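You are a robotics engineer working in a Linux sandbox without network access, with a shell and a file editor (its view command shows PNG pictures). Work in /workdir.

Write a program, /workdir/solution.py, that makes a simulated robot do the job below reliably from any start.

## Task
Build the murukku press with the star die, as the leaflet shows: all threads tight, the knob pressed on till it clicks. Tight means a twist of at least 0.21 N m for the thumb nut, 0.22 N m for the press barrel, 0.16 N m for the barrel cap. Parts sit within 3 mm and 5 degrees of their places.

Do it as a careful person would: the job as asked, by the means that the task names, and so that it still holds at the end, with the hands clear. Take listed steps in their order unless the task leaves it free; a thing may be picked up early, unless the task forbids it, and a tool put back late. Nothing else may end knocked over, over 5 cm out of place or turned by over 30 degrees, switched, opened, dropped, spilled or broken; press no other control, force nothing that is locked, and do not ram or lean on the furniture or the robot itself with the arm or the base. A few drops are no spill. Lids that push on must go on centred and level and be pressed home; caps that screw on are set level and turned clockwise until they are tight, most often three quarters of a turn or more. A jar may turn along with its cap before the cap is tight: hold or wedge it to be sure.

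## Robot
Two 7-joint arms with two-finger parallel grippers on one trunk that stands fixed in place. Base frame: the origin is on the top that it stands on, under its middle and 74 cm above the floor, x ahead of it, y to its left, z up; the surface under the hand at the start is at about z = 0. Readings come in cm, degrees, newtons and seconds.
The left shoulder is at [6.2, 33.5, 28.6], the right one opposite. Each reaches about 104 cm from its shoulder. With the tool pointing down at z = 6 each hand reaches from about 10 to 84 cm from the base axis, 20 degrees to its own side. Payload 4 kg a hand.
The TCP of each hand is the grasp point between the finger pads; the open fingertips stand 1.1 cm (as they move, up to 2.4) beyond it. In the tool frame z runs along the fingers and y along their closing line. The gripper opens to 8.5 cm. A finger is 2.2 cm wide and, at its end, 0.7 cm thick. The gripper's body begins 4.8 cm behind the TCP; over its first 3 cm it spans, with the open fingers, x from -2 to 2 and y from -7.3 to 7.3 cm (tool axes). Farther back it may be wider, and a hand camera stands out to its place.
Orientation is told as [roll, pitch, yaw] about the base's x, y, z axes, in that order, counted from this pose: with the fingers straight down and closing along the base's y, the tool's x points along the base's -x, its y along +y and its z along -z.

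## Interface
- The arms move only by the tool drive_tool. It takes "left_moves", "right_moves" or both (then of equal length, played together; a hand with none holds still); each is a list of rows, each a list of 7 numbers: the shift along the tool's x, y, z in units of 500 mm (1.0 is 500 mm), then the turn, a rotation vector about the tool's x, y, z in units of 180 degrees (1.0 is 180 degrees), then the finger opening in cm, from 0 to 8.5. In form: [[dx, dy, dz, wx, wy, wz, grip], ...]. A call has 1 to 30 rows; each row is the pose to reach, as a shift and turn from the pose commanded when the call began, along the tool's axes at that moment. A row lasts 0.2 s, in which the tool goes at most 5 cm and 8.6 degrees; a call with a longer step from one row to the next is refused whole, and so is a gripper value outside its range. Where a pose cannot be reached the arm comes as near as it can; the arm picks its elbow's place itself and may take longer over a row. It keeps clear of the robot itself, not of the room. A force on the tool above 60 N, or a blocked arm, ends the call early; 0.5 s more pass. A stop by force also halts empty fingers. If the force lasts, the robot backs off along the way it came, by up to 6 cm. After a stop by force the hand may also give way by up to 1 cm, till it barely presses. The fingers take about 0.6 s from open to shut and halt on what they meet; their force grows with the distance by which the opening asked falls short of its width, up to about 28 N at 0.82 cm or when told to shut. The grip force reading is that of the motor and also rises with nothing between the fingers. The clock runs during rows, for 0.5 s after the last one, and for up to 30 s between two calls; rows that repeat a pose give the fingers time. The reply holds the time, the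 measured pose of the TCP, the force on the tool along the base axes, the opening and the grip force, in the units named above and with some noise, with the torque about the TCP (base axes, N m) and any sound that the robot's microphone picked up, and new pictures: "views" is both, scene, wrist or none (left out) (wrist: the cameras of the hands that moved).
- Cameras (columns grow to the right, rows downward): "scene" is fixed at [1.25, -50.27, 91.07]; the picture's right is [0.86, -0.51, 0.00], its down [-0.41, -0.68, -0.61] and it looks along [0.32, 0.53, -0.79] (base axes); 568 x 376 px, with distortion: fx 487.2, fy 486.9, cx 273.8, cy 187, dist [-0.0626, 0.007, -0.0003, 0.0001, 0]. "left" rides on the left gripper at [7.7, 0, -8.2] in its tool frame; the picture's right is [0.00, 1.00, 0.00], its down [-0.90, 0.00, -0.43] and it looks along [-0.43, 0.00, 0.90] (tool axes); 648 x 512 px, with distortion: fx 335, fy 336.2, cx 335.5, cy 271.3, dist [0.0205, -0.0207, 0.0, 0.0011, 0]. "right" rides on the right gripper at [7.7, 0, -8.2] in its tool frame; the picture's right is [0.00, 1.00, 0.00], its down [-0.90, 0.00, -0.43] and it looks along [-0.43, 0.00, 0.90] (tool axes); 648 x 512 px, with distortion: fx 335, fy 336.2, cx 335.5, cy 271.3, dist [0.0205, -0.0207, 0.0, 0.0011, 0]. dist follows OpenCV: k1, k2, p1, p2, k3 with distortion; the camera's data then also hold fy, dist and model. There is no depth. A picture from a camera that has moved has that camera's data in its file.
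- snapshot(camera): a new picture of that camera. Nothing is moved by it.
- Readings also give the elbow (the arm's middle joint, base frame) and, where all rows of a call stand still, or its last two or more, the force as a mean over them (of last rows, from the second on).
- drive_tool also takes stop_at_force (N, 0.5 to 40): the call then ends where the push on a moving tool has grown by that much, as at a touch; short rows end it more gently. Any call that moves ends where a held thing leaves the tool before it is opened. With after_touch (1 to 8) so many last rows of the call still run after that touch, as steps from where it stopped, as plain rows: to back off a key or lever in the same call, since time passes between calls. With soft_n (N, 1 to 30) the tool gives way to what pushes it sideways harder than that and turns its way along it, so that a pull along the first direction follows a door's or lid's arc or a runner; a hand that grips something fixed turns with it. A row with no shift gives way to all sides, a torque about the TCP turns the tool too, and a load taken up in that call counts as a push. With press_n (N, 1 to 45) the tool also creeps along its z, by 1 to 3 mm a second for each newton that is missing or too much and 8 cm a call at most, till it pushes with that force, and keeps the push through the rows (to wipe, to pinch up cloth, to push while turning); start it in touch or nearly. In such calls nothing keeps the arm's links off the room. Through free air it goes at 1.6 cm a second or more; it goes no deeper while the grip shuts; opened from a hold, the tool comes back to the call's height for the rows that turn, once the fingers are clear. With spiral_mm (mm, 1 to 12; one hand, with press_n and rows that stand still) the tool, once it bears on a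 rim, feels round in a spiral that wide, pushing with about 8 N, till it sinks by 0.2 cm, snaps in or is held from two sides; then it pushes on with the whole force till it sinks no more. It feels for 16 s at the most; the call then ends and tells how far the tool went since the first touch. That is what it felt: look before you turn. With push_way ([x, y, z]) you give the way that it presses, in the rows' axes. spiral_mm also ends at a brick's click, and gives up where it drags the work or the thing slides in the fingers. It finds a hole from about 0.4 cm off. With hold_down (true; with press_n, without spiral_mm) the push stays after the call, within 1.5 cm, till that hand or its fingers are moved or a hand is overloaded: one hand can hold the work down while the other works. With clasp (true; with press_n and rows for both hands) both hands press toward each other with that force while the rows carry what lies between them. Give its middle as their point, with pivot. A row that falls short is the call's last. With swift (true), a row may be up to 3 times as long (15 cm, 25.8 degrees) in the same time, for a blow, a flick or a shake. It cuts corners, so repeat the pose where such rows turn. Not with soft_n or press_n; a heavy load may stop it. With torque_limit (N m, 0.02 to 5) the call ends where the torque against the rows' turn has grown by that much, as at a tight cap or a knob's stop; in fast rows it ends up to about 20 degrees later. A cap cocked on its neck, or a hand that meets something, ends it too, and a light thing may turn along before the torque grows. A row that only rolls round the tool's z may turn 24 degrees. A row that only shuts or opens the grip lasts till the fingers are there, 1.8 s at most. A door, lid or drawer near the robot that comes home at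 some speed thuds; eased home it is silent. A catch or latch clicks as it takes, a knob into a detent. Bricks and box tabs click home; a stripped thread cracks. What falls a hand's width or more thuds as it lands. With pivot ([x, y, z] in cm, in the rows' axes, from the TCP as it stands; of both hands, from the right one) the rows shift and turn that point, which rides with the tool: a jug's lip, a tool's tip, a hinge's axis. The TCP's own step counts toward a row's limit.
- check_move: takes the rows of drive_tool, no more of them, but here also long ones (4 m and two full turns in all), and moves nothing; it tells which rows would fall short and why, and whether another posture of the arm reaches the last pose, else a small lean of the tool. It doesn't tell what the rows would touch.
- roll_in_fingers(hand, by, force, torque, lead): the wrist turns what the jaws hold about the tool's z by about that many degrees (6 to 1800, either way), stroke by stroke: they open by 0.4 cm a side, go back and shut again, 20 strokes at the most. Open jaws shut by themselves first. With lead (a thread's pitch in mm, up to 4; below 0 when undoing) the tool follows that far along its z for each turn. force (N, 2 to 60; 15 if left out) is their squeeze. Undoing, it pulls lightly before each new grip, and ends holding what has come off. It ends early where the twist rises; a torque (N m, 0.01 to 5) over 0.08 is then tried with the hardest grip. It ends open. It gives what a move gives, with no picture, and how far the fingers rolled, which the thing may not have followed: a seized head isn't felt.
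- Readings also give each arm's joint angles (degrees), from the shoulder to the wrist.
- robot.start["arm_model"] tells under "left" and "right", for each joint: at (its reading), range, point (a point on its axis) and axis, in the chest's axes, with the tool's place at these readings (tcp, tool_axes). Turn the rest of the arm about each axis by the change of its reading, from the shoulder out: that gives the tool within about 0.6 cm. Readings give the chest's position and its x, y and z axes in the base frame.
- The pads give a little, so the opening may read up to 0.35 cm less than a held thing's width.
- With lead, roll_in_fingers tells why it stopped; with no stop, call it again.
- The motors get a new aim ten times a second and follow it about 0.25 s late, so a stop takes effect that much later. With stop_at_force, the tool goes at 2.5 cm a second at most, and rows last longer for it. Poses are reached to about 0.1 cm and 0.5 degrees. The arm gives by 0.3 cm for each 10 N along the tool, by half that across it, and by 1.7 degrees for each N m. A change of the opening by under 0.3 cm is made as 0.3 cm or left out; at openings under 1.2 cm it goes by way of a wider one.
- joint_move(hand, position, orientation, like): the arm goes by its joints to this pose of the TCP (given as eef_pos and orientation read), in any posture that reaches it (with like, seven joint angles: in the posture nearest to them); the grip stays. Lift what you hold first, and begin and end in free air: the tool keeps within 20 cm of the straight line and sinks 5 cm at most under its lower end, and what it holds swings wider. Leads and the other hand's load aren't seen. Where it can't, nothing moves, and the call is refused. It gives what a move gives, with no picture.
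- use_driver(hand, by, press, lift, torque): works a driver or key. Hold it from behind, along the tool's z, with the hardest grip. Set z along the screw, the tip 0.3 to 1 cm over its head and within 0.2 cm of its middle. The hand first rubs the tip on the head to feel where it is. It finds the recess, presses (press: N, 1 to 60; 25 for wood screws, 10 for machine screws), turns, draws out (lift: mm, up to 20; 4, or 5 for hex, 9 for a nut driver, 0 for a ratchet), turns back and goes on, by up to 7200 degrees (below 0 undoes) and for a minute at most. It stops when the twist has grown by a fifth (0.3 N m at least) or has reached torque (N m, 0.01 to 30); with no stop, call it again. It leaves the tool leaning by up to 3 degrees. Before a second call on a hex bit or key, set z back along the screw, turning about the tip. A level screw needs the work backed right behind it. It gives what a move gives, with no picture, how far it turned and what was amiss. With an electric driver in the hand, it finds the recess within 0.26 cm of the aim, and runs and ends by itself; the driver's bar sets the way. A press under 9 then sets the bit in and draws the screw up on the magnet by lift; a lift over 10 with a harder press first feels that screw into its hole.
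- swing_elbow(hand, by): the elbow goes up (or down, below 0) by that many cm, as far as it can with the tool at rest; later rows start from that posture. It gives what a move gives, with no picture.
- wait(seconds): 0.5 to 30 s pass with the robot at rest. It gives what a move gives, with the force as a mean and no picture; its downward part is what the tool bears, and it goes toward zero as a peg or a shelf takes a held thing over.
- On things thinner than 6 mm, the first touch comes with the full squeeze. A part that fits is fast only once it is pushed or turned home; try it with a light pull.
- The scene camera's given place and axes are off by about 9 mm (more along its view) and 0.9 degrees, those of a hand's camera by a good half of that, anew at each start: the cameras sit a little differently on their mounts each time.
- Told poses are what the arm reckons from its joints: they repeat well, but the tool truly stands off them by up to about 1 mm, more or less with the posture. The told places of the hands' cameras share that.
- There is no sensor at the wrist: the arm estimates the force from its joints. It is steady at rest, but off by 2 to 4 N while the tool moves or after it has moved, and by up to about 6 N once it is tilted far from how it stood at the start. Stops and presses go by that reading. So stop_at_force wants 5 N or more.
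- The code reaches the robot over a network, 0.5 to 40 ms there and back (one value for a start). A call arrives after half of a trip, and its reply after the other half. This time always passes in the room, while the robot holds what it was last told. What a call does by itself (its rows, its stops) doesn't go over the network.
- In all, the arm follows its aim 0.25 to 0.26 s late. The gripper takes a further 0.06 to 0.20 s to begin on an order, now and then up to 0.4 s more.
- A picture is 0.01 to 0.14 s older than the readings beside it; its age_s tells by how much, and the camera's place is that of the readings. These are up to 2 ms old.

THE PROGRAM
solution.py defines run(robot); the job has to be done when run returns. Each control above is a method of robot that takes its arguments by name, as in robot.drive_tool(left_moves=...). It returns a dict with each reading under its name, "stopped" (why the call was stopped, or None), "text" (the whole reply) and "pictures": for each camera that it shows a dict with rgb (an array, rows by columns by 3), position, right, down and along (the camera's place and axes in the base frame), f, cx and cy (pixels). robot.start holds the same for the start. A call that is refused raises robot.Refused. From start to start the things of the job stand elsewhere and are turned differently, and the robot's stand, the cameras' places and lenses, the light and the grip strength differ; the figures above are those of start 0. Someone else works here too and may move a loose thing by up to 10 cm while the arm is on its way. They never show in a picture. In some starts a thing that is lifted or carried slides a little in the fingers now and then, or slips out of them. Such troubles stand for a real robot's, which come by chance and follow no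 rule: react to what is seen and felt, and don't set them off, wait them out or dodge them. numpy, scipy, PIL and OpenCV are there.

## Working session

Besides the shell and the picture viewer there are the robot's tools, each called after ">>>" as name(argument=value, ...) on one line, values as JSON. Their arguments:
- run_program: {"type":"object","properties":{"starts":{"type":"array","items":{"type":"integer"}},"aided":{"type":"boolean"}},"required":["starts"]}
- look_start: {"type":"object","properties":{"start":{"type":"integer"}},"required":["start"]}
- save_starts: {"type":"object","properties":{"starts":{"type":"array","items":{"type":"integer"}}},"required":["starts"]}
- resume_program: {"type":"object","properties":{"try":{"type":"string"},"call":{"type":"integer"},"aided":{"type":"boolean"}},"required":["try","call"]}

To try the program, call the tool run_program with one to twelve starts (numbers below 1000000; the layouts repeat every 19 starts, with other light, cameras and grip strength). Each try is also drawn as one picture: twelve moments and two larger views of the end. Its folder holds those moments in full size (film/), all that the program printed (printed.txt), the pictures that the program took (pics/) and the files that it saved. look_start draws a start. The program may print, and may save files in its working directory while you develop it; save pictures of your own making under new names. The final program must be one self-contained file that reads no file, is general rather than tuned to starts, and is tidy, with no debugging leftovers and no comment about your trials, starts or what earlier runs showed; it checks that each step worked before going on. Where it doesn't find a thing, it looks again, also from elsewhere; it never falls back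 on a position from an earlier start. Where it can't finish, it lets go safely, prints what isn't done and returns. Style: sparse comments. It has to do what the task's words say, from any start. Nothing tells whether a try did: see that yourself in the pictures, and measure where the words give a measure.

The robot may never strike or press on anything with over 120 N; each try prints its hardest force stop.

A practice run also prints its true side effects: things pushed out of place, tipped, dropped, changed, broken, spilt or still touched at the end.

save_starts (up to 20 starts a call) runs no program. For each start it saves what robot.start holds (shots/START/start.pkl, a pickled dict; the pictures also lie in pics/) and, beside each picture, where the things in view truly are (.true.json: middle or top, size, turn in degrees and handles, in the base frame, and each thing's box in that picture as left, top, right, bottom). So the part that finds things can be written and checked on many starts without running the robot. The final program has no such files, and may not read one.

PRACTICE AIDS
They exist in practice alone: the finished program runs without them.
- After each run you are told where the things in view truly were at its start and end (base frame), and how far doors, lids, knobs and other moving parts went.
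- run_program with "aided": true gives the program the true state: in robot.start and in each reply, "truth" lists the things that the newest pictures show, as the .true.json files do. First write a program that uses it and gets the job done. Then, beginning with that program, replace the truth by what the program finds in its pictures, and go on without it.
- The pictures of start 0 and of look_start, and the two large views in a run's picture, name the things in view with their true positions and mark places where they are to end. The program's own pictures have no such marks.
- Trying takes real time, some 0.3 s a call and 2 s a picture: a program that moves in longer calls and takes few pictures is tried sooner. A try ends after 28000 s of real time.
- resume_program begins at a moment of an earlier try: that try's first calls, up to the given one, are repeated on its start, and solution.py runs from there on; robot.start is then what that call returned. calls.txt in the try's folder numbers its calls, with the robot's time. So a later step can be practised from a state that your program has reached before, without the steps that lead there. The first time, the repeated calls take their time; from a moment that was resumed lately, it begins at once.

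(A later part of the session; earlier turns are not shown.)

```bash
cd /workdir; cat src/a_base.py src/b_parts.py
```

```text
"""Assembles the murukku press. Lengths are in cm, angles in degrees."""
import contextlib
import itertools

import cv2
import numpy as np
from scipy.spatial.transform import Rotation

X, Y, Z = np.eye(3)
HANDS = ('left', 'right')
DOWN = np.diag([-1.0, 1.0, -1.0])


class Trouble(Exception):
    """A step did not go as planned."""


class Refusal(Trouble):
    """The robot turned a call down and did not move."""


class NoWay(Trouble):
    """Things stand in the way of an arm, which did not move."""


class NoThread(Trouble):
    """A part that screws on sank past the place where its thread should have begun."""


def best(options):
    """Of tuples that begin with a cost, the cheapest; None counts as no option."""
    return min(filter(None, options), key=lambda option: option[0], default=None)


# ---------------------------------------------------------------- geometry

def unit(v):
    v = np.asarray(v, float)
    return v / (np.linalg.norm(v, axis=-1, keepdims=True) + 1e-12)


def spin(axis, degrees):
    a = np.radians(np.asarray(degrees, float))[..., None, None]
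    x, y, z = axis
    k = np.array([[0, -z, y], [z, 0, -x], [-y, x, 0]], float)
    return np.eye(3) + np.sin(a) * k + (1 - np.cos(a)) * (k @ k)


def turn(vector):
    return Rotation.from_rotvec(vector, degrees=True).as_matrix()


def turn_vector(matrix):
    return Rotation.from_matrix(matrix).as_rotvec(degrees=True)


def angle(a, b):
    return np.degrees(np.arccos(np.clip(unit(a) @ unit(b), -1, 1)))


def align(a, b):
    """The smallest rotation that takes direction a to direction b."""
    return turn(unit(np.cross(a, b)) * angle(a, b))


def bearing(v):
    return np.degrees(np.arctan2(v[..., 1], v[..., 0]))


def wrap(degrees, period=360):
    return (degrees + period / 2) % period - period / 2


def apart(a, b):
    """Distance as seen from above."""
    return np.linalg.norm(np.asarray(a)[..., :2] - np.asarray(b)[..., :2], axis=-1)


class Pose:
    def __init__(self, p=(0, 0, 0), R=np.eye(3)):
        self.p, self.R = np.array(p, float), np.array(R, float)

    def __matmul__(self, other):
        return Pose(self(other.p), self.R @ other.R)

    def __call__(self, points):
        return np.asarray(points, float) @ self.R.T + self.p

    def __add__(self, shift):
        return Pose(self.p + shift, self.R)

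    def local(self, points):
        return (points - self.p) @ self.R

    def inverse(self):
        return Pose(-self.p @ self.R, self.R.T)

    @property
    def axis(self):
        return self.R[:, 2]

    @property
    def tilt(self):
        return angle(self.axis, Z)


# ---------------------------------------------------------------- shapes

class Lathe:
    """A body of revolution about an upright axis; the (r, z) outline runs anticlockwise."""
    CELL = 0.02

    def __init__(self, outline, x=0.0, y=0.0):
        self.outline, self.at = np.array(outline, float), np.array([x, y, 0.0])
        self.low = self.outline[:, 1].min() - 0.1
        cells = np.round((self.outline - [0, self.low]) / self.CELL).astype(np.int32)
        self.table = np.zeros(cells.max(0)[::-1] + 5, np.uint8)
        cv2.fillPoly(self.table, [cells], 1)

    def holds(self, points):
        r = np.hypot(points[..., 0] - self.at[0], points[..., 1] - self.at[1])
        rows, columns = self.table.shape
        i = np.clip((points[..., 2] - self.low) / self.CELL + 0.5, 0, rows - 1).astype(int)
        return self.table[i, np.minimum(r / self.CELL + 0.5, columns - 1).astype(int)] > 0

    def distance(self, points):
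        flat = np.stack([apart(points, self.at), points[..., 2]], -1)[..., None, :] - self.outline
        sides = np.roll(self.outline, -1, 0) - self.outline
        along = np.clip((flat * sides).sum(-1) / (sides ** 2).sum(-1), 0, 1)[..., None]
        return np.linalg.norm(flat - along * sides, axis=-1).min(-1) * ~self.holds(points)

    def faces(self):
        ends = np.roll(self.outline, -1, 0)
        return self.outline, ends, unit((ends - self.outline)[:, ::-1] * [1, -1])

    def edges(self, eye):
        """Points, tangents and outward directions of the rims and of the outline seen from eye."""
        starts, ends, normals = self.faces()
        eye = eye - self.at
        for a, b, n, before, last in zip(starts, ends, normals, np.roll(normals, 1, 0), np.roll(starts, 1, 0)):
            bend, width = before[0] * n[1] - before[1] * n[0], np.linalg.norm([b - a, a - last], axis=1).min()
            if a[0] > 0 and bend > 0 and width > 0.1:
                out = spin(Z, np.linspace(0, 360, int(12 + 14 * a[0]), endpoint=False))[:, :, 0]
                if bend < 0.85 and width > 0.5:
                    # A rounded rim shows only where it is part of the outline.
                    sight = np.c_[out @ eye, np.full(len(out), eye[2])] - a
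                    out = out[(sight @ n) * (sight @ before) < 0]
                m = unit(n + before)
                yield self.at + out * a[0] + Z * a[1], np.cross(Z, out), out * m[0] + Z * m[1]
            count = int(np.linalg.norm(b - a) / 0.33)
            if count and min(a[0], b[0]) > 0 and n[0] > 0.3:
                c = (a[0] - n[1] / n[0] * (eye[2] - a[1])) / (np.hypot(*eye[:2]) + 1e-9)
                if abs(c) < 1:
                    along = a + (b - a) * ((np.arange(count) + 0.5) / count)[:, None]
                    for side in (-1, 1):
                        out = spin(Z, bearing(eye) + side * np.degrees(np.arccos(c)))[:, 0]
                        plane = np.array([out, Z])
                        yield (self.at + along @ plane, np.tile(unit(b - a) @ plane, (count, 1)),
                               np.tile(n @ plane, (count, 1)))

    def skin(self, pitch):
        for a, b, n in zip(*self.faces()):
            count = int(np.linalg.norm(b - a) / pitch + 0.7)
            for r, z in a + (b - a) * ((np.arange(count) + 0.5) / max(count, 1))[:, None]:
                out = spin(Z, np.linspace(0, 360, int(6.3 * r / pitch), endpoint=False))[:, :, 0]
                yield self.at + out * r + Z * z, out * n[0] + Z * n[1]


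class Block:
    def __init__(self, length, width, low, high, x=0.0):
        self.at = np.array([x, 0, (low + high) / 2])
        self.half = np.array([length, width, high - low]) / 2

    def holds(self, points):
        return (np.abs(points - self.at) < self.half).all(-1)

    def distance(self, points):
        return np.linalg.norm(np.maximum(np.abs(points - self.at) - self.half, 0), axis=-1)

    def edges(self, eye):
        for (along, across), side, level in itertools.product(((X, Y), (Y, X)), (-1, 1), (-1, 1)):
            count = int(self.half @ along * 4.1)
            corner = across * side + Z * level
            steps = np.linspace(-0.9, 0.9, count)[:, None]
            yield (self.at + (corner + along * steps) * self.half, np.tile(along, (count, 1)),
                   np.tile(unit(corner), (count, 1)))

    def skin(self, pitch):
        for k, side in itertools.product(range(3), (-1, 1)):
            counts = np.maximum(1, (2 * self.half / pitch).astype(int))
            axes = [[side] if i == k else (np.arange(n) + 0.5) / n * 2 - 1 for i, n in enumerate(counts)]
            grid = np.array(list(itertools.product(*axes)))
            yield self.at + grid * self.half, np.tile(np.eye(3)[k] * side, (len(grid), 1))


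def tube(inner, outer, low, high, x=0.0, y=0.0):
    return Lathe([(inner, low), (outer, low), (outer, high), (inner, high)], x, y)


class Shape:
    """Bodies that belong together, with a cloud of points on their faces."""

    def __init__(self, *bodies, pitch=0.6):
        self.bodies = bodies
        self.cloud, self.normals = self.skin(pitch)
        self.middle = (self.cloud.min(0) + self.cloud.max(0)) / 2
        self.reach = np.linalg.norm(self.cloud - self.middle, axis=1).max() + pitch
        self.round = len(bodies) == 1 and isinstance(bodies[0], Lathe)

    def skin(self, pitch):
        return map(np.vstack, zip(*(face for body in self.bodies for face in body.skin(pitch))))

    def edges(self, eye):
        return map(np.vstack, zip(*(edge for body in self.bodies for edge in body.edges(eye))))

    def holds(self, points):
        return np.any([body.holds(points) for body in self.bodies], 0)


class Thing:
    two_way = False

    def __init__(self, shape, pose=None, colour='warm', name=''):
        self.shape, self.pose, self.colour, self.name = shape, pose, colour, name

    def at(self, pose):
        return Thing(self.shape, pose, self.colour, self.name)

    @property
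    def middle(self):
        return self.pose(self.shape.middle)

    def distance(self, points, radii=0.0):
        """From balls to the thing; only a lower bound where that is over 4 cm."""
        gaps = np.linalg.norm(points - self.middle, axis=-1) - self.shape.reach
        near = gaps - radii < 4
        if near.any():
            local = self.pose.local(points[near])
            gaps[near] = np.min([body.distance(local) for body in self.shape.bodies], 0)
        return gaps - radii

    def resting(self, R, level=0.0):
        """The pose in which it rests over the origin when it is turned that way."""
        points = next(self.shape.skin(0.15)) @ R.T
        return Pose([*-(R @ self.shape.middle)[:2], level - points[:, 2].min()], R)


class Part(Thing):
    """A piece of the press. It is pinched on its axis, the fingertips going depth past that point.

    It can rest at each of the tilts, on the table or at the levels given; the first is how it is laid out.
    """

    def __init__(self, name, shape, colour, width, pinch, depth, tilts, levels=(), two_way=False):
        super().__init__(shape, None, colour, name)
        self.width, self.pinch, self.depth, self.two_way = width, pinch, depth, two_way
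        self.rests = [self.resting(spin(Y, tilt), level)
                      for tilt, level in itertools.zip_longest(tilts, levels, fillvalue=0)]
        self.azimuths = [a for a in range(0, 360, 15) if shape.round or abs(wrap(a, 180)) <= 30]
        self.near = None

    def lose(self, near):
        self.pose, self.near = None, near

    def flipped(self, pose):
        return pose @ Pose(2 * self.shape.middle, spin(X, 180))

    def nearest(self, pose, reference):
        """Of the poses that look the same as this one, the one that is turned most like the reference."""
        if self.two_way and pose.axis @ reference.axis < 0:
            pose = self.flipped(pose)
        R = pose.R.T @ reference.R
        degrees = bearing(np.array([R[0, 0] + R[1, 1], R[1, 0] - R[0, 1]]))
        return pose @ Pose(R=spin(Z, degrees if self.shape.round else 180 * np.round(degrees / 180)))

    def grasp(self, azimuth=0.0, lean=0.0, share=1.0):
        """A pose of the tool in the part's frame; from the side, a long part is taken near its middle."""
        R = spin(Z, azimuth) @ spin(Y, lean) @ DOWN
        pinch = min(self.pinch, 4.3) if abs(lean) > 45 else self.pinch
        return Pose(Z * pinch + R[:, 2] * (self.depth * share - fingertips(self.width)), R)


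class Step:
    """Where a part goes. Heights are those of its underside: where it first meets its base, where it
    comes to a stop when lowered, and where it ends."""

    def __init__(self, part, base, entry, stop, home, x=0.0, lead=0.0, torque=0.0, clicks=False):
        self.part, self.base, self.entry, self.stop, self.home = part, base, entry, stop, home
        self.x, self.lead, self.torque, self.clicks = x, lead, torque, clicks
        self.thread = lead and (stop - home) * 3600 / lead
        self.fastens, self.fastened, self.wrong_end = bool(lead or clicks), False, False

    def seat(self, height, base=None):
        base = base or self.base.pose
        return Pose(base(X * self.x) * [1, 1, 0] + Z * height, spin(Z, bearing(base.R[:, 0])))

    def meets(self, pose, height, leeway=0.8, lean=25):
        """Whether the part, in that pose, is on its seat and no higher than that."""
        seat, middle = self.seat(height), self.part.shape.middle
        pose = self.part.nearest(pose, seat)
        return (apart(pose(middle), seat.p) < leeway and pose.tilt < lean
                and self.home - 1.2 < pose(middle)[2] - middle[2] < height + 0.25)

    def done(self, pose):
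        return self.meets(pose, self.home, 0.35, 5) and self.fastened == self.fastens and not self.wrong_end


# ---------------------------------------------------------------- the press and the room

STUDS, POST_TOP, STUD_TOP = 7.0, 6.2, 8.8

STAND = Shape(Block(20, 10, 0, 1.4),
              *(tube(0, 0.4, 1, 1.75, x, y) for x in (-8.8, 8.8) for y in (-3.8, 3.8)),
              *(Lathe([(0, 1), (1, 1), (1, 6.12), (0.39, 6.12), (0.39, 8.72), (0.31, STUD_TOP), (0, STUD_TOP)], x)
                for x in (-STUDS, STUDS)), pitch=1.0)
YOKE = Shape(Lathe([(1.78, 0), (2.9, 0), (2.9, 2.1), (2.56, 2.1), (2.44, 1.98), (2.44, 0.88), (1.78, 0.88)]),
             *(Block(3.6, 1.84, 0, 1, x) for x in (-4.4, 4.4)),
             *(tube(0.44, 1.4, 0, 1.1, x) for x in (-STUDS, STUDS)))
NUT = Shape(Lathe([(0.415, 0), (0.9, 0), (0.9, 0.5), (1.5, 0.5), (1.5, 1.6), (0.415, 1.6)]), pitch=0.4)
DIE = Shape(Lathe([(0, 0), (2.25, 0), (2.36, 0.12), (2.36, 0.4), (2.25, 0.52), (0, 0.52)]))
BARREL = Shape(Lathe([(2.1, 0), (2.4, 0), (2.4, 2.75), (2.46, 2.75), (2.46, 4.75), (2.4, 4.75), (2.4, 7.5),
                      (2.1, 7.5)]))
PLUNGER = Shape(Lathe([(0, 0), (1.99, 0), (1.99, 1.55), (0.6, 1.55), (0.6, 10.8), (0.39, 10.8),
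                       (0.39, 12.08), (0.27, 12.2), (0, 12.2)]))
CAP = Shape(Lathe([(2.42, 0), (2.86, 0), (2.86, 1.55), (1.1, 1.55), (1.1, 2.15), (0.65, 2.15), (0.65, 1.1),
                   (2.42, 1.1)]))
KNOB = Shape(Lathe([(0.4, 0), (1.3, 0), (1.3, 2.04), (2.08, 2.04), (2.1, 3.15), (1.45, 3.92), (0, 4), (0, 1.5),
                    (0.4, 1.5)]))
DIE_REST = Shape(Block(15, 6, 0, 1.1), tube(0, 1.5, 1, 2.55, -4), tube(0, 2.38, 2.6, 3.1, 4))
LEAFLET, LEAFLET_SLOPE, LEAFLET_DEPTH = Shape(Block(30.3, 42, -0.15, 0, 15.15), pitch=2.0), 61.0, 19.3
WALL = Shape(Block(40, 400, 0, 200, 20), pitch=20.0)
COLUMN = Shape(tube(0, 5.3, 0, 33), pitch=2.0)
MAST = [Thing(Shape(tube(0, 5.3, 0, 9)), Pose([1, 0, 0])),
        Thing(Shape(Block(19, 6.4, 7, 12.5, -1)), Pose()),
        Thing(Shape(Block(4, 4, 0, 85), pitch=2.0), Pose([0.5, 0, 10], spin(Y, -13)))]


def leaflet_steps(stand):
    yoke = Part('yoke', YOKE, 'pale', 5.8, 1.3, 0.9, (0, 180))
    nuts = [Part('thumb nut', NUT, 'brass', 3.0, 1.1, 0.7, (0, 90, 180)) for _ in range(2)]
    die = Part('star die', DIE, 'brass', 4.72, 0.26, 0.28, (0, 90, 0, 90), (2.6, 1.1), two_way=True)
    barrel = Part('barrel', BARREL, 'brass', 4.84, 3.75, 0.7, (90, 0), two_way=True)
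    plunger = Part('plunger', PLUNGER, 'pale', 1.2, 9.2, 0.9, (0, 98.6))
    cap = Part('cap', CAP, 'brass', 5.72, 0.8, 0.55, (0, 90, 180))
    knob = Part('knob', KNOB, 'wood', 4.16, 2.6, 0.8, (0, 70, 180))
    return [Step(yoke, stand, STUD_TOP, POST_TOP, POST_TOP),
            *(Step(nut, stand, STUD_TOP, 8.05, 7.3, x, 1.25, 0.32) for nut, x in zip(nuts, (-STUDS, STUDS))),
            Step(die, yoke, 8.3, 8.4, 7.1),
            Step(barrel, yoke, 8.3, 8.2, 7.6, lead=2.0, torque=0.33),
            Step(plunger, barrel, 15.1, 7.6, 7.6),
            Step(cap, barrel, 19.8, 14.8, 14.0, lead=2.0, torque=0.25),
            Step(knob, cap, 19.8, 18.7, 18.4, clicks=True)]
```

```bash
cd /workdir; cat src/c_vision.py src/d_arm.py
```

```text
# ---------------------------------------------------------------- seeing

CAMERA_MOUNT = np.array([7.7, 0, -8.2])
ON_TABLE = (2, 2, 0.01, 0.01, 0.01, 10)


def ramp(values, low, high):
    return np.clip((values - low) / (high - low), 0, 1)


def colour_maps(rgb):
    """How much each pixel looks like each material, judged against the blue of the table."""
    red, green, blue = cv2.split(np.log(cv2.GaussianBlur(rgb.astype(np.float32), (0, 0), 0.7) + 10))
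    warmth, lime = red - blue, green - (red + blue) / 2
    bluish = (blue > 4.2) & (warmth > -0.7) & (warmth < -0.1) & (np.abs(lime - 0.05) < 0.1)
    if bluish.sum() > 2000:
        counts, bins = np.histogram(warmth[bluish], 15, (-0.7, -0.1))
        table = bluish & (np.abs(warmth - bins[counts.argmax()] - 0.02) < 0.06)
        warmth, lime = warmth - np.median(warmth[table]), lime - np.median(lime[table])
    else:
        warmth, lime = warmth + 0.3, lime - 0.05
    lit = ramp(np.maximum(red, blue), 3.3, 3.7)
    warm, deep, yellow = ramp(warmth, 0.12, 0.3) * lit, ramp(warmth, 0.5, 0.7), ramp(lime, 0.02, 0.07)
    return {'warm': warm, 'brass': warm * yellow, 'pale': warm * (1 - yellow) * (1 - deep),
            'wood': warm * (1 - yellow) * np.maximum(deep, ramp(lime, -0.06, -0.1)),
            'table': ramp(np.abs(warmth) + 2 * np.abs(lime), 0.3, 0.17) * lit}


def finger_outlines(gap):
    """Point sets in the tool frame whose hulls cover the hand where its camera sees it."""
    tip, pad = fingertips(gap), gap / 2
    finger = [(1.15, pad, tip), (1.15, pad + 0.8, tip), (1.15, pad + 1.5, tip - 0.9),
              (1.15, pad + 2, tip - 3.8), (1.15, pad, tip - 3.8)]
    links = [(1.5, pad - 0.3, tip - 3.6), (1.5, pad + 2.3, tip - 3.4), (2, pad + 3.3, tip - 4.8),
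             (2, 7.3, -6.5), (2, 1, -6.5)]
    return [np.vstack([np.multiply(points, [side, hand, 1]) for side in (-1, 1)])
            for points in (finger, links) for hand in (-1, 1)] + [
        np.array([(x, y, -4.7) for x in (-2.1, 2.1, 5) for y in (-3, 3)]) - np.outer([0, 0, 0, 0, 1, 1], 3 * Z)]


class View:
    """A picture of a hand's camera, with the place it was taken from."""

    def __init__(self, picture, arm, balls):
        self.picture, self.arm, self.balls = picture, arm, balls
        self.tool, self.gap = arm.pose, arm.gap
        self.axes = np.column_stack([picture['right'], picture['down'], picture['along']])
        tones = cv2.GaussianBlur(np.log(picture['rgb'].astype(np.float32) + 40), (0, 0), 0.8)
        self.tones = 1.7 * tones - 0.7 * tones.mean(2, keepdims=True)
        self.colours = colour_maps(picture['rgb'])
        self.mask(MAST)

    @property
    def camera(self):
        return Pose(self.tool(CAMERA_MOUNT), self.axes) @ Pose(self.arm.eye[:3], turn(self.arm.eye[3:]))

    def project(self, points):
        seen, lens = self.camera.local(points), self.picture
        x, y = (seen[..., k] / np.maximum(seen[..., 2], 0.2) for k in (0, 1))
        k1, k2, p1, p2, k3 = lens['dist']
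        r = np.minimum(x * x + y * y, 2)
        radial = 1 + r * (k1 + r * (k2 + r * k3))
        u = (x * radial + 2 * p1 * x * y + p2 * (r + 2 * x * x)) * lens['f'] + lens['cx']
        v = (y * radial + 2 * p2 * x * y + p1 * (r + 2 * y * y)) * lens['fy'] + lens['cy']
        return np.stack([u, v], -1).clip(-5000, 5000).astype(np.float32)

    def mask(self, things):
        """Notes for each pixel how far it sees before the robot or one of these things is in the way."""
        corners = unit(np.array([d for d in itertools.product((-1, 0, 1), repeat=3) if any(d)]))
        clouds = ([self.tool(points) for points in finger_outlines(self.gap)]
                  + [ball[:3] + corners * ball[3] * 1.1 for ball in self.balls]
                  + [thing.pose(thing.shape.cloud) for thing in things])
        self.sight, camera = np.full(self.tones.shape[:2], 500, np.float32), self.camera
        for nearest, cloud in sorted(((np.linalg.norm(cloud - camera.p, axis=1).min(), cloud) for cloud in clouds),
                                     key=lambda entry: -entry[0]):
            cloud = cloud[unit(camera.local(cloud))[:, 2] > 0.3]
            if len(cloud) > 2:
                cv2.fillConvexPoly(self.sight, cv2.convexHull(self.project(cloud).astype(np.int32)), nearest - 2)
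        self.sight = cv2.erode(self.sight, np.ones((7, 7)), borderValue=0)

    def sample(self, image, pixels):
        flat = pixels.ndim == 2
        values = cv2.remap(image, pixels[None] if flat else pixels, None, cv2.INTER_LINEAR)
        return values[0] if flat else values

    def visible(self, points, things):
        shown = self.sample(self.sight, self.project(points)) > np.linalg.norm(points - self.camera.p, axis=1)
        rays = points[shown, None] + unit(self.camera.p - points[shown])[:, None] * np.geomspace(0.03, 14, 60)[:, None]
        shown[shown] = ~np.any([thing.shape.holds(thing.pose.local(rays)).any(1) for thing in things], 0)
        return shown

    def edges(self, thing, others, reach):
        """The thing's visible edge points, their normals in the picture, and the nearest steps of colour."""
        points, tangents, outward = thing.shape.edges(thing.pose.local(self.camera.p))
        shown = self.visible(thing.pose(points + outward * 0.04), [thing, *others])
        if shown.sum() < 8:
            return None
        points, tangents = thing.pose(points[shown]), tangents[shown] @ thing.pose.R.T
        pixels = self.project(points)
        normals = unit(self.project(points + tangents * 0.05) - pixels)[:, ::-1] * [1, -1]
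        offsets = np.arange(-reach - 1, reach + 1.01, 0.25)
        lines = (pixels[:, None] + normals[:, None] * offsets[:, None]).astype(np.float32)
        profile = cv2.remap(self.tones, lines, None, cv2.INTER_CUBIC, borderMode=cv2.BORDER_REPLICATE)
        steps, offsets = np.linalg.norm(profile[:, 8:] - profile[:, :-8], axis=2), offsets[4:-4]
        crest = np.pad((steps[:, 1:-1] >= steps[:, 2:]) & (steps[:, 1:-1] >= steps[:, :-2]), ((0, 0), (1, 1)))
        peak = np.argmax(steps * crest * np.exp(-(offsets / reach) ** 2 / 2), 1)
        return points, normals, offsets[peak], ramp(steps[np.arange(len(peak)), peak] * (peak > 0), 0.04, 0.19)


def fit(views, thing, span=0.7, slack=ON_TABLE, others=(), axes=np.eye(3), arms=()):
    """Draws the thing's edges onto those that the pictures show within span of them, and returns its pose.

    slack is how far it may shift and turn along the axes; the cameras of the given arms are set right as well.
    """
    first, pivot = thing.pose, thing.middle
    stiffness = np.concatenate([slack] + [[0.6] * 3 + [0.7] * 3] * len(arms)) ** -2.0
    state = np.concatenate([np.zeros(6)] + [arm.eye for arm in arms])
    for width in span * 0.7 ** np.arange(2 + np.log(span / 0.2) / 0.35):
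        rows, misses, weights, reaches = [], [], [], []
        for view in views:
            reach = max(2, round(view.picture['f'] * width / np.linalg.norm(pivot - view.camera.p)))
            found = view.edges(thing, others, reach)
            if found:
                points, normals, offsets, strength = found
                camera = view.camera
                seen = camera.local(points)
                pull = np.c_[normals, -(normals * seen[:, :2]).sum(1) / seen[:, 2]] * view.picture['f'] / seen[:, 2:]
                push = pull @ camera.R.T
                lever = np.radians(np.cross(points - pivot - axes @ state[:3], push))
                eye = -np.hstack([pull, np.radians(np.cross(seen, pull))])
                rows.append(np.hstack([push @ axes, lever @ axes] + [eye * (arm is view.arm) for arm in arms]))
                misses.append(offsets)
                weights.append(strength)
                reaches.append(np.full(len(offsets), reach))
        if not rows:
            break
        rows, misses, weights, reaches = map(np.concatenate, (rows, misses, weights, reaches))
        step = np.zeros(len(state))
        for _ in range(8):
            weighted = rows.T * weights / (1 + ((misses - rows @ step) * 3 / reaches) ** 2)
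            step = np.linalg.solve(weighted @ rows + np.diag(stiffness), weighted @ misses - stiffness * state)
        state = state + step
        R = turn(axes @ state[3:6])
        thing = thing.at(Pose(pivot + axes @ state[:3] - R @ pivot, R) @ first)
        for arm, eye in zip(arms, state[6:].reshape(-1, 6)):
            arm.eye = eye
    return thing.pose


def likeness(views, thing, others=()):
    """From 0 to 1: how well edges and colour bear out that the thing is there."""
    edges, coloured, area = [], 0, 1
    skin, normals = thing.pose(thing.shape.cloud + thing.shape.normals * 0.05), thing.shape.normals @ thing.pose.R.T
    for view in views:
        found = view.edges(thing, others, 3)
        if found:
            edges += list(found[3] * ramp(np.abs(found[2]), 2, 0.8))
            facing = (unit(view.camera.p - skin) * normals).sum(1) ** 2 * view.visible(skin, [thing, *others])
            coloured += facing @ view.sample(view.colours[thing.colour], view.project(skin))
            area += facing.sum()
    return sum(edges) / (len(edges) + 4) * ramp(coloured / area, 0, 0.5)


class Chart:
    """A grid over the table, on which pictures are laid as seen from above."""

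    def __init__(self, middle=(35, 0), half=(50, 70), cell=0.25):
        self.corner, self.cell = np.subtract(middle[:2], half), cell
        xs, ys = (np.arange(0, 2 * size, cell) for size in half)
        self.points = np.dstack([*np.meshgrid(xs + self.corner[0], ys + self.corner[1]), np.zeros((len(ys), len(xs)))])

    def read(self, image, points):
        cells = np.round((points[..., :2] - self.corner) / self.cell).astype(int)
        return image[cells[..., 1].clip(0, len(image) - 1), cells[..., 0].clip(0, image.shape[1] - 1)]

    def gaps(self, marked):
        """For each cell, how far it is to the nearest marked one."""
        return cv2.distanceTransform((~marked).astype(np.uint8), cv2.DIST_L2, 5).clip(0, 1000) * self.cell

    def layers(self, views, colour, level):
        """What each view shows of that colour at that height, and how well it sees each cell."""
        points, values, weights = self.points + Z * level, [], []
        for view in views:
            pixels = view.project(points)
            values.append(view.sample(view.colours[colour], pixels))
            ways = view.camera.p - points
            distances = np.linalg.norm(ways, axis=-1)
            weights.append((view.sample(view.sight, pixels) > distances) * (ways[..., 2] / distances) ** 4)
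        return np.array(values), np.array(weights)

    def peaks(self, images, kernels, turns, count):
        """The places where the kernels, turned alike, suit their images best, as poses."""
        middle, top, which = ((len(kernels[0]) - 1) / 2,) * 2, -1.0, 0
        for degrees in turns:
            matrix = cv2.getRotationMatrix2D(middle, -degrees, 1)
            response = sum(cv2.filter2D(np.float32(image), -1, cv2.warpAffine(np.float32(kernel), matrix, kernel.shape),
                                        borderType=cv2.BORDER_CONSTANT) for image, kernel in zip(images, kernels))
            which, top = np.where(response > top, degrees, which), np.maximum(response, top)
        for _ in range(count):
            cell = np.unravel_index(top.argmax(), top.shape)
            if top[cell] < 0.15:
                break
            yield Pose(self.points[cell], spin(Z, which[cell]))
            top[apart(self.points, self.points[cell]) < 2.5] = -1

    def search(self, views, thing, rest, count=3, others=()):
        """Places where the thing may be in that rest pose, as (likeness, pose). It is matched slice by slice."""
        points, normals = thing.shape.skin(self.cell * 0.6)
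        cloud, normals = rest(points), normals @ rest.R.T
        low, high = cloud[:, 2].min(), cloud[:, 2].max()
        levels = np.linspace(low, high, 2 * int((high - low) / 1.7) + 3)[1::2]
        half = int((apart(cloud, 0 * X).max() + 1.5) / self.cell)
        disc = cv2.getStructuringElement(cv2.MORPH_ELLIPSE, (3, 3))
        images, insides, arounds = [], [], []
        for level in levels:
            values, weights = self.layers(views, thing.colour, level)
            images.append((values * weights).sum(0) / (weights.sum(0) + 1e-3))
            near = cloud[np.abs(cloud[:, 2] - level) <= (high - low) / len(levels) / 2 + 0.01]
            columns, rows = np.round(near[:, :2] / self.cell).astype(int).T + half
            inside = np.zeros((2 * half + 1,) * 2, np.float32)
            inside[rows, columns] = 1
            insides.append(inside)
            arounds.append(cv2.dilate(inside, disc, iterations=round(1 / self.cell)) - inside)
        kernels = np.array(insides) / np.sum(insides) - 0.85 * np.array(arounds) / np.sum(arounds)
        if thing.shape.round and abs(rest.axis[2]) > 0.99:
            turns = [0]
        else:
            turns = np.arange(0, 360, 4 if half * self.cell > 6.5 else 10)
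        found = []
        for place in self.peaks(images, kernels, turns, count):
            pose = fit(views, thing.at(place @ rest), min(1.1, 0.3 * thing.shape.reach), others=others)
            found.append((likeness(views, thing.at(pose), others), pose))
        return found

    def leaflet(self, views):
        """Finds the leaflet by its foot, where the table shows in front of it and at both ends."""
        values, weights = self.layers(views, 'table', 0.2)
        covered = (1 - (values * (weights > 0)).max(0)) * self.layers(views, 'warm', 0.2)[0].max(0)
        x, y = np.meshgrid(*[np.arange(-int(25 / self.cell), int(25 / self.cell) + 1) * self.cell] * 2)
        behind, within = (x > 0) & (x < 4), np.abs(y) < 21
        areas = behind & within, (x < 0) & (x > -1.5) & within, behind & ~within & (np.abs(y) < 24)
        kernel = sum(share * area / area.sum() for share, area in zip((1, -0.6, -0.4), areas))
        found = []
        for place in self.peaks([covered], [kernel], range(0, 360, 3), 8):
            sheet = Thing(LEAFLET, place @ Pose(Z * 0.2, spin(Y, -LEAFLET_SLOPE)), 'pale')
            pose = fit(views, sheet, 2)
            found.append((likeness(views, sheet.at(pose)), pose))
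        return found


# ---------------------------------------------------------------- arms

STEADY_ELBOW = np.array([1, 1, 0, 1, 1, 1, 1])


def fingertips(gap):
    """How far the fingertips stand beyond the TCP."""
    return np.interp(gap, [0, 1, 3, 4.8, 5.7, 7, 8.5], [2.38, 2.42, 2.35, 2.1, 1.92, 1.58, 1.08])


def hand_balls(gap):
    """Balls (x, y, z, radius) in the tool frame that fill the hand."""
    tip, pad = fingertips(gap), gap / 2
    quarter = [(1, 0.1, 0.1, 0.1), (1, 0.65, 0.1, 0.1), (0.4, 0.38, 0.4, 0.38), (0.45, 0.72, 1.3, 0.72),
               (0.4, 0.8, 2.4, 0.8), (0.3, 0.95, 3.6, 0.95), (0.4, 1.7, 5.2, 1.5)]
    half = [(side * x, pad + y, tip - z, r) for x, y, z, r in quarter for side in (-1, 1)]
    half += [(0, min(pad + 3, 5.2), -5.5, 2), (0, 5, -8, 2.3), (0, 1.8, -7.2, 2.3), (5.5, 2.5, -16, 3.1)]
    body = [(0, 0, -9.5, 3.9), (0, 0, -13, 4), (0, 0, -18, 4.2), (0, 0, -24, 4.4),
            (8.2, 0, -9.4, 2.3), (5, 0, -11, 2.2), (-4.2, 0, -9.5, 2.3)]
    return np.vstack([half, np.array(half) * [1, -1, 1, 1], body])


def gap_between(balls, others):
    """For each set of balls, the least gap to the others."""
    spans = np.linalg.norm(balls[..., None, :3] - others[:, :3], axis=-1)
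    return (spans - balls[..., 3:] - others[:, 3]).min((-1, -2))


def carried(balls, p, R):
    """Balls of the tool frame, as they stand at many poses of the tool."""
    centres = balls[:, :3] @ R.transpose(0, 2, 1) + p[:, None]
    return np.concatenate([centres, np.broadcast_to(balls[:, 3:], centres.shape[:2] + (1,))], 2)


class Chain:
    """The kinematics of one arm, for many postures at a time."""
    WRIST = 31.0

    def __init__(self, model, chest):
        self.axes, self.points = unit(model['axis']), np.array(model['point']) + chest
        self.tool = Pose(np.array(model['tcp']) + chest, np.array(model['tool_axes']).T)
        self.low, self.high = np.array(model['range'], float).T
        p, R, points, axes = self.forward(-np.array([model['at']], float))
        self.tool, self.points, self.axes = Pose(p[0], R[0]), points[0], axes[0]
        self.shoulder = np.append(self.points[0, :2], self.points[1, 2])

    def forward(self, q):
        R, shift, points, axes = np.tile(np.eye(3), (len(q), 1, 1)), 0, [], []
        for point, axis, degrees in zip(self.points, self.axes, q.T):
            points.append(R @ point + shift)
            axes.append(R @ axis)
            R = R @ spin(axis, degrees)
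            shift = points[-1] - R @ point
        return R @ self.tool.p + shift, R @ self.tool.R, np.stack(points, 1), np.stack(axes, 1)

    def pose(self, q):
        p, R, _, _ = self.forward(q[None])
        return Pose(p[0], R[0])

    def converge(self, q, goal, steps, free=np.ones(7)):
        for _ in range(steps):
            p, R, points, axes = self.forward(q)
            miss = np.hstack([(goal.p - p) / 30, np.radians(turn_vector(goal.R @ R.transpose(0, 2, 1)))])
            error = np.linalg.norm(miss, axis=1)
            if error.max() < 1e-3:
                break
            J = np.concatenate([np.cross(axes, p[:, None] - points) / 30, axes], 2) * free[:, None]
            step = (J @ np.linalg.solve(J.transpose(0, 2, 1) @ J + 1e-3 * np.eye(6), miss[..., None]))[..., 0]
            q = q + np.degrees(step / np.maximum(1, np.abs(step).max(1, keepdims=True) / 0.7))
        return q, error < 3e-3

    def slack(self, q):
        """How far the joints are from their limits."""
        return np.minimum(q - self.low, self.high - q).min(-1)

    def solve(self, goal):
        """Postures that reach the goal, those with the elbow straight up first."""
        wrist = goal.p - goal.axis * self.WRIST - self.shoulder
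        if not 24.5 < np.linalg.norm(wrist) < 72.5:
            return []
        seeds = [[bearing(wrist) * self.axes[0, 2], 20, swivel, 100, 0, 60, roll]
                 for swivel in (0, -30, 30, -60, 60) for roll in (-90, 90)]
        q, reached = self.converge(np.array(seeds), goal, 14, STEADY_ELBOW)
        q = wrap(q)
        q = q[reached & (self.slack(q) > 4)]
        return [a for k, a in enumerate(q) if not k or np.abs(a - q[k - 1]).max() > 5]

    def shifted(self, q, shift):
        """A list with the posture in which the tool is shifted by that much, or an empty one."""
        q, reached = self.converge(q[None], self.pose(q) + shift, 12, STEADY_ELBOW)
        return [q[0]] if reached[0] and self.slack(q[0]) > 3 else []

    def follow(self, q, shift, roll=0.0):
        """The postures on a straight way of the tool, or None where it leaves the reach."""
        start, way = self.pose(q), [q[None]]
        count = int(max(np.linalg.norm(shift) / 2.5, abs(roll) / 15)) + 1
        for share in np.arange(1, count + 1) / count:
            q, reached = self.converge(way[-1], start @ Pose(R=spin(Z, roll * share)) + shift * share, 5)
            if not reached[0] or self.slack(q[0]) < 3:
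                return None
            way.append(q)
        return np.vstack(way)

    def links(self, q):
        """Balls that fill the upper arm and the forearm."""
        points = self.forward(q)[2]
        balls = [np.c_[points[:, a] + (points[:, b] - points[:, a]) * share, np.full(len(q), radius)]
                 for a, b, radius in ((1, 3, 5.6), (3, 5, 5.0)) for share in np.linspace(0.2, 1, 5)]
        return np.stack(balls, 1)


class Arm:
    """One arm: its controls, its readings and what it holds."""

    def __init__(self, robot, side, readings):
        self.robot, self.side, self.readings = robot, side, readings
        self.outward = 1 if side == 'left' else -1
        self.chain = Chain(robot.start['arm_model'][side], np.array(robot.start['chest position']))
        self.column = Thing(COLUMN, Pose(self.chain.shoulder * [1, 1, 0]))
        self.aim, self.grip = self.pose, 8.5
        self.eye = np.zeros(6)
        self.load = self.hold = self.pinch = self.stance = self.parking = None
        self.parked = self.clicked = False

    def read(self, name):
        return np.array(self.readings[f'{self.side}_{name}'], float)

    @property
    def pose(self):
        return Pose(self.read('eef_pos'),
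                    Rotation.from_euler('xyz', self.read('orientation'), degrees=True).as_matrix() @ DOWN)

    @property
    def joints(self):
        return self.read('joint angles')

    @property
    def gap(self):
        return float(self.read('finger_gap'))

    def balls(self, q, gap=None):
        p, R, _, _ = self.chain.forward(q)
        return np.hstack([carried(hand_balls(self.gap if gap is None else gap), p, R), self.chain.links(q)])

    def call(self, control, **arguments):
        try:
            reply = getattr(self.robot, control)(**arguments)
        except self.robot.Refused as refusal:
            raise Refusal(refusal) from refusal
        self.readings.update(reply)
        self.clicked |= any(sound in str(reply.get('heard')) for sound in ('click', 'snap'))
        return reply

    def drive(self, goal=None, grip=None, step=4.0, dwell=0, **options):
        """Moves the tool in a straight line; returns the reply."""
        goal = goal or self.aim
        self.grip = self.grip if grip is None else float(np.clip(grip, 0, 8.5))
        move = self.aim.inverse() @ goal
        twist = turn_vector(move.R)
        count = int(min(max(np.linalg.norm(move.p) / step, np.linalg.norm(twist) / 7) + 1, 30 - dwell))
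        shares = np.minimum(np.arange(1, count + dwell + 1) / count, 1)
        rows = [[*(move.p * share / 50).tolist(), *(twist * share / 180).tolist(), self.grip] for share in shares]
        reply = self.call('drive_tool', **{f'{self.side}_moves': rows}, **options)
        now = self.pose
        if 'spiral_mm' in options or np.linalg.norm(now.p - goal.p) > 0.5 and 'stop_at_force' not in options:
            self.aim = now
        elif 'press_n' in options:
            self.aim = goal + goal.axis * (goal.axis @ (now.p - goal.p))
        elif reply['stopped']:
            way = unit(goal.p - self.aim.p)
            self.aim = goal + way * (way @ (now.p - goal.p))
        else:
            self.aim = goal
        return reply

    def swing(self, q, goal=None):
        """Goes by the joints to the posture q, in which the tool stands at the goal."""
        goal = goal or self.chain.pose(q)
        angles = Rotation.from_matrix(goal.R @ DOWN).as_euler('xyz', degrees=True)
        reply = self.call('joint_move', hand=self.side, position=goal.p.tolist(),
                          orientation=angles.tolist(), like=q.tolist())
        self.aim, self.parked = self.pose if reply['stopped'] else goal, False
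        if reply['stopped']:
            raise Trouble(reply['stopped'])

    def glide(self, q, goal=None, splits=4):
        """The same in pieces so short that the tool keeps to the straight way of the joints."""
        middle = (self.joints + q) / 2
        first, between, last = self.chain.forward(np.array([self.joints, middle, q]))[0]
        if not splits:
            return self.swing(q, goal)
        if np.linalg.norm(between - (first + last) / 2) < 4:
            with contextlib.suppress(Refusal):
                return self.swing(q, goal)
        self.glide(middle, None, splits - 1)
        self.glide(q, goal, splits - 1)
```

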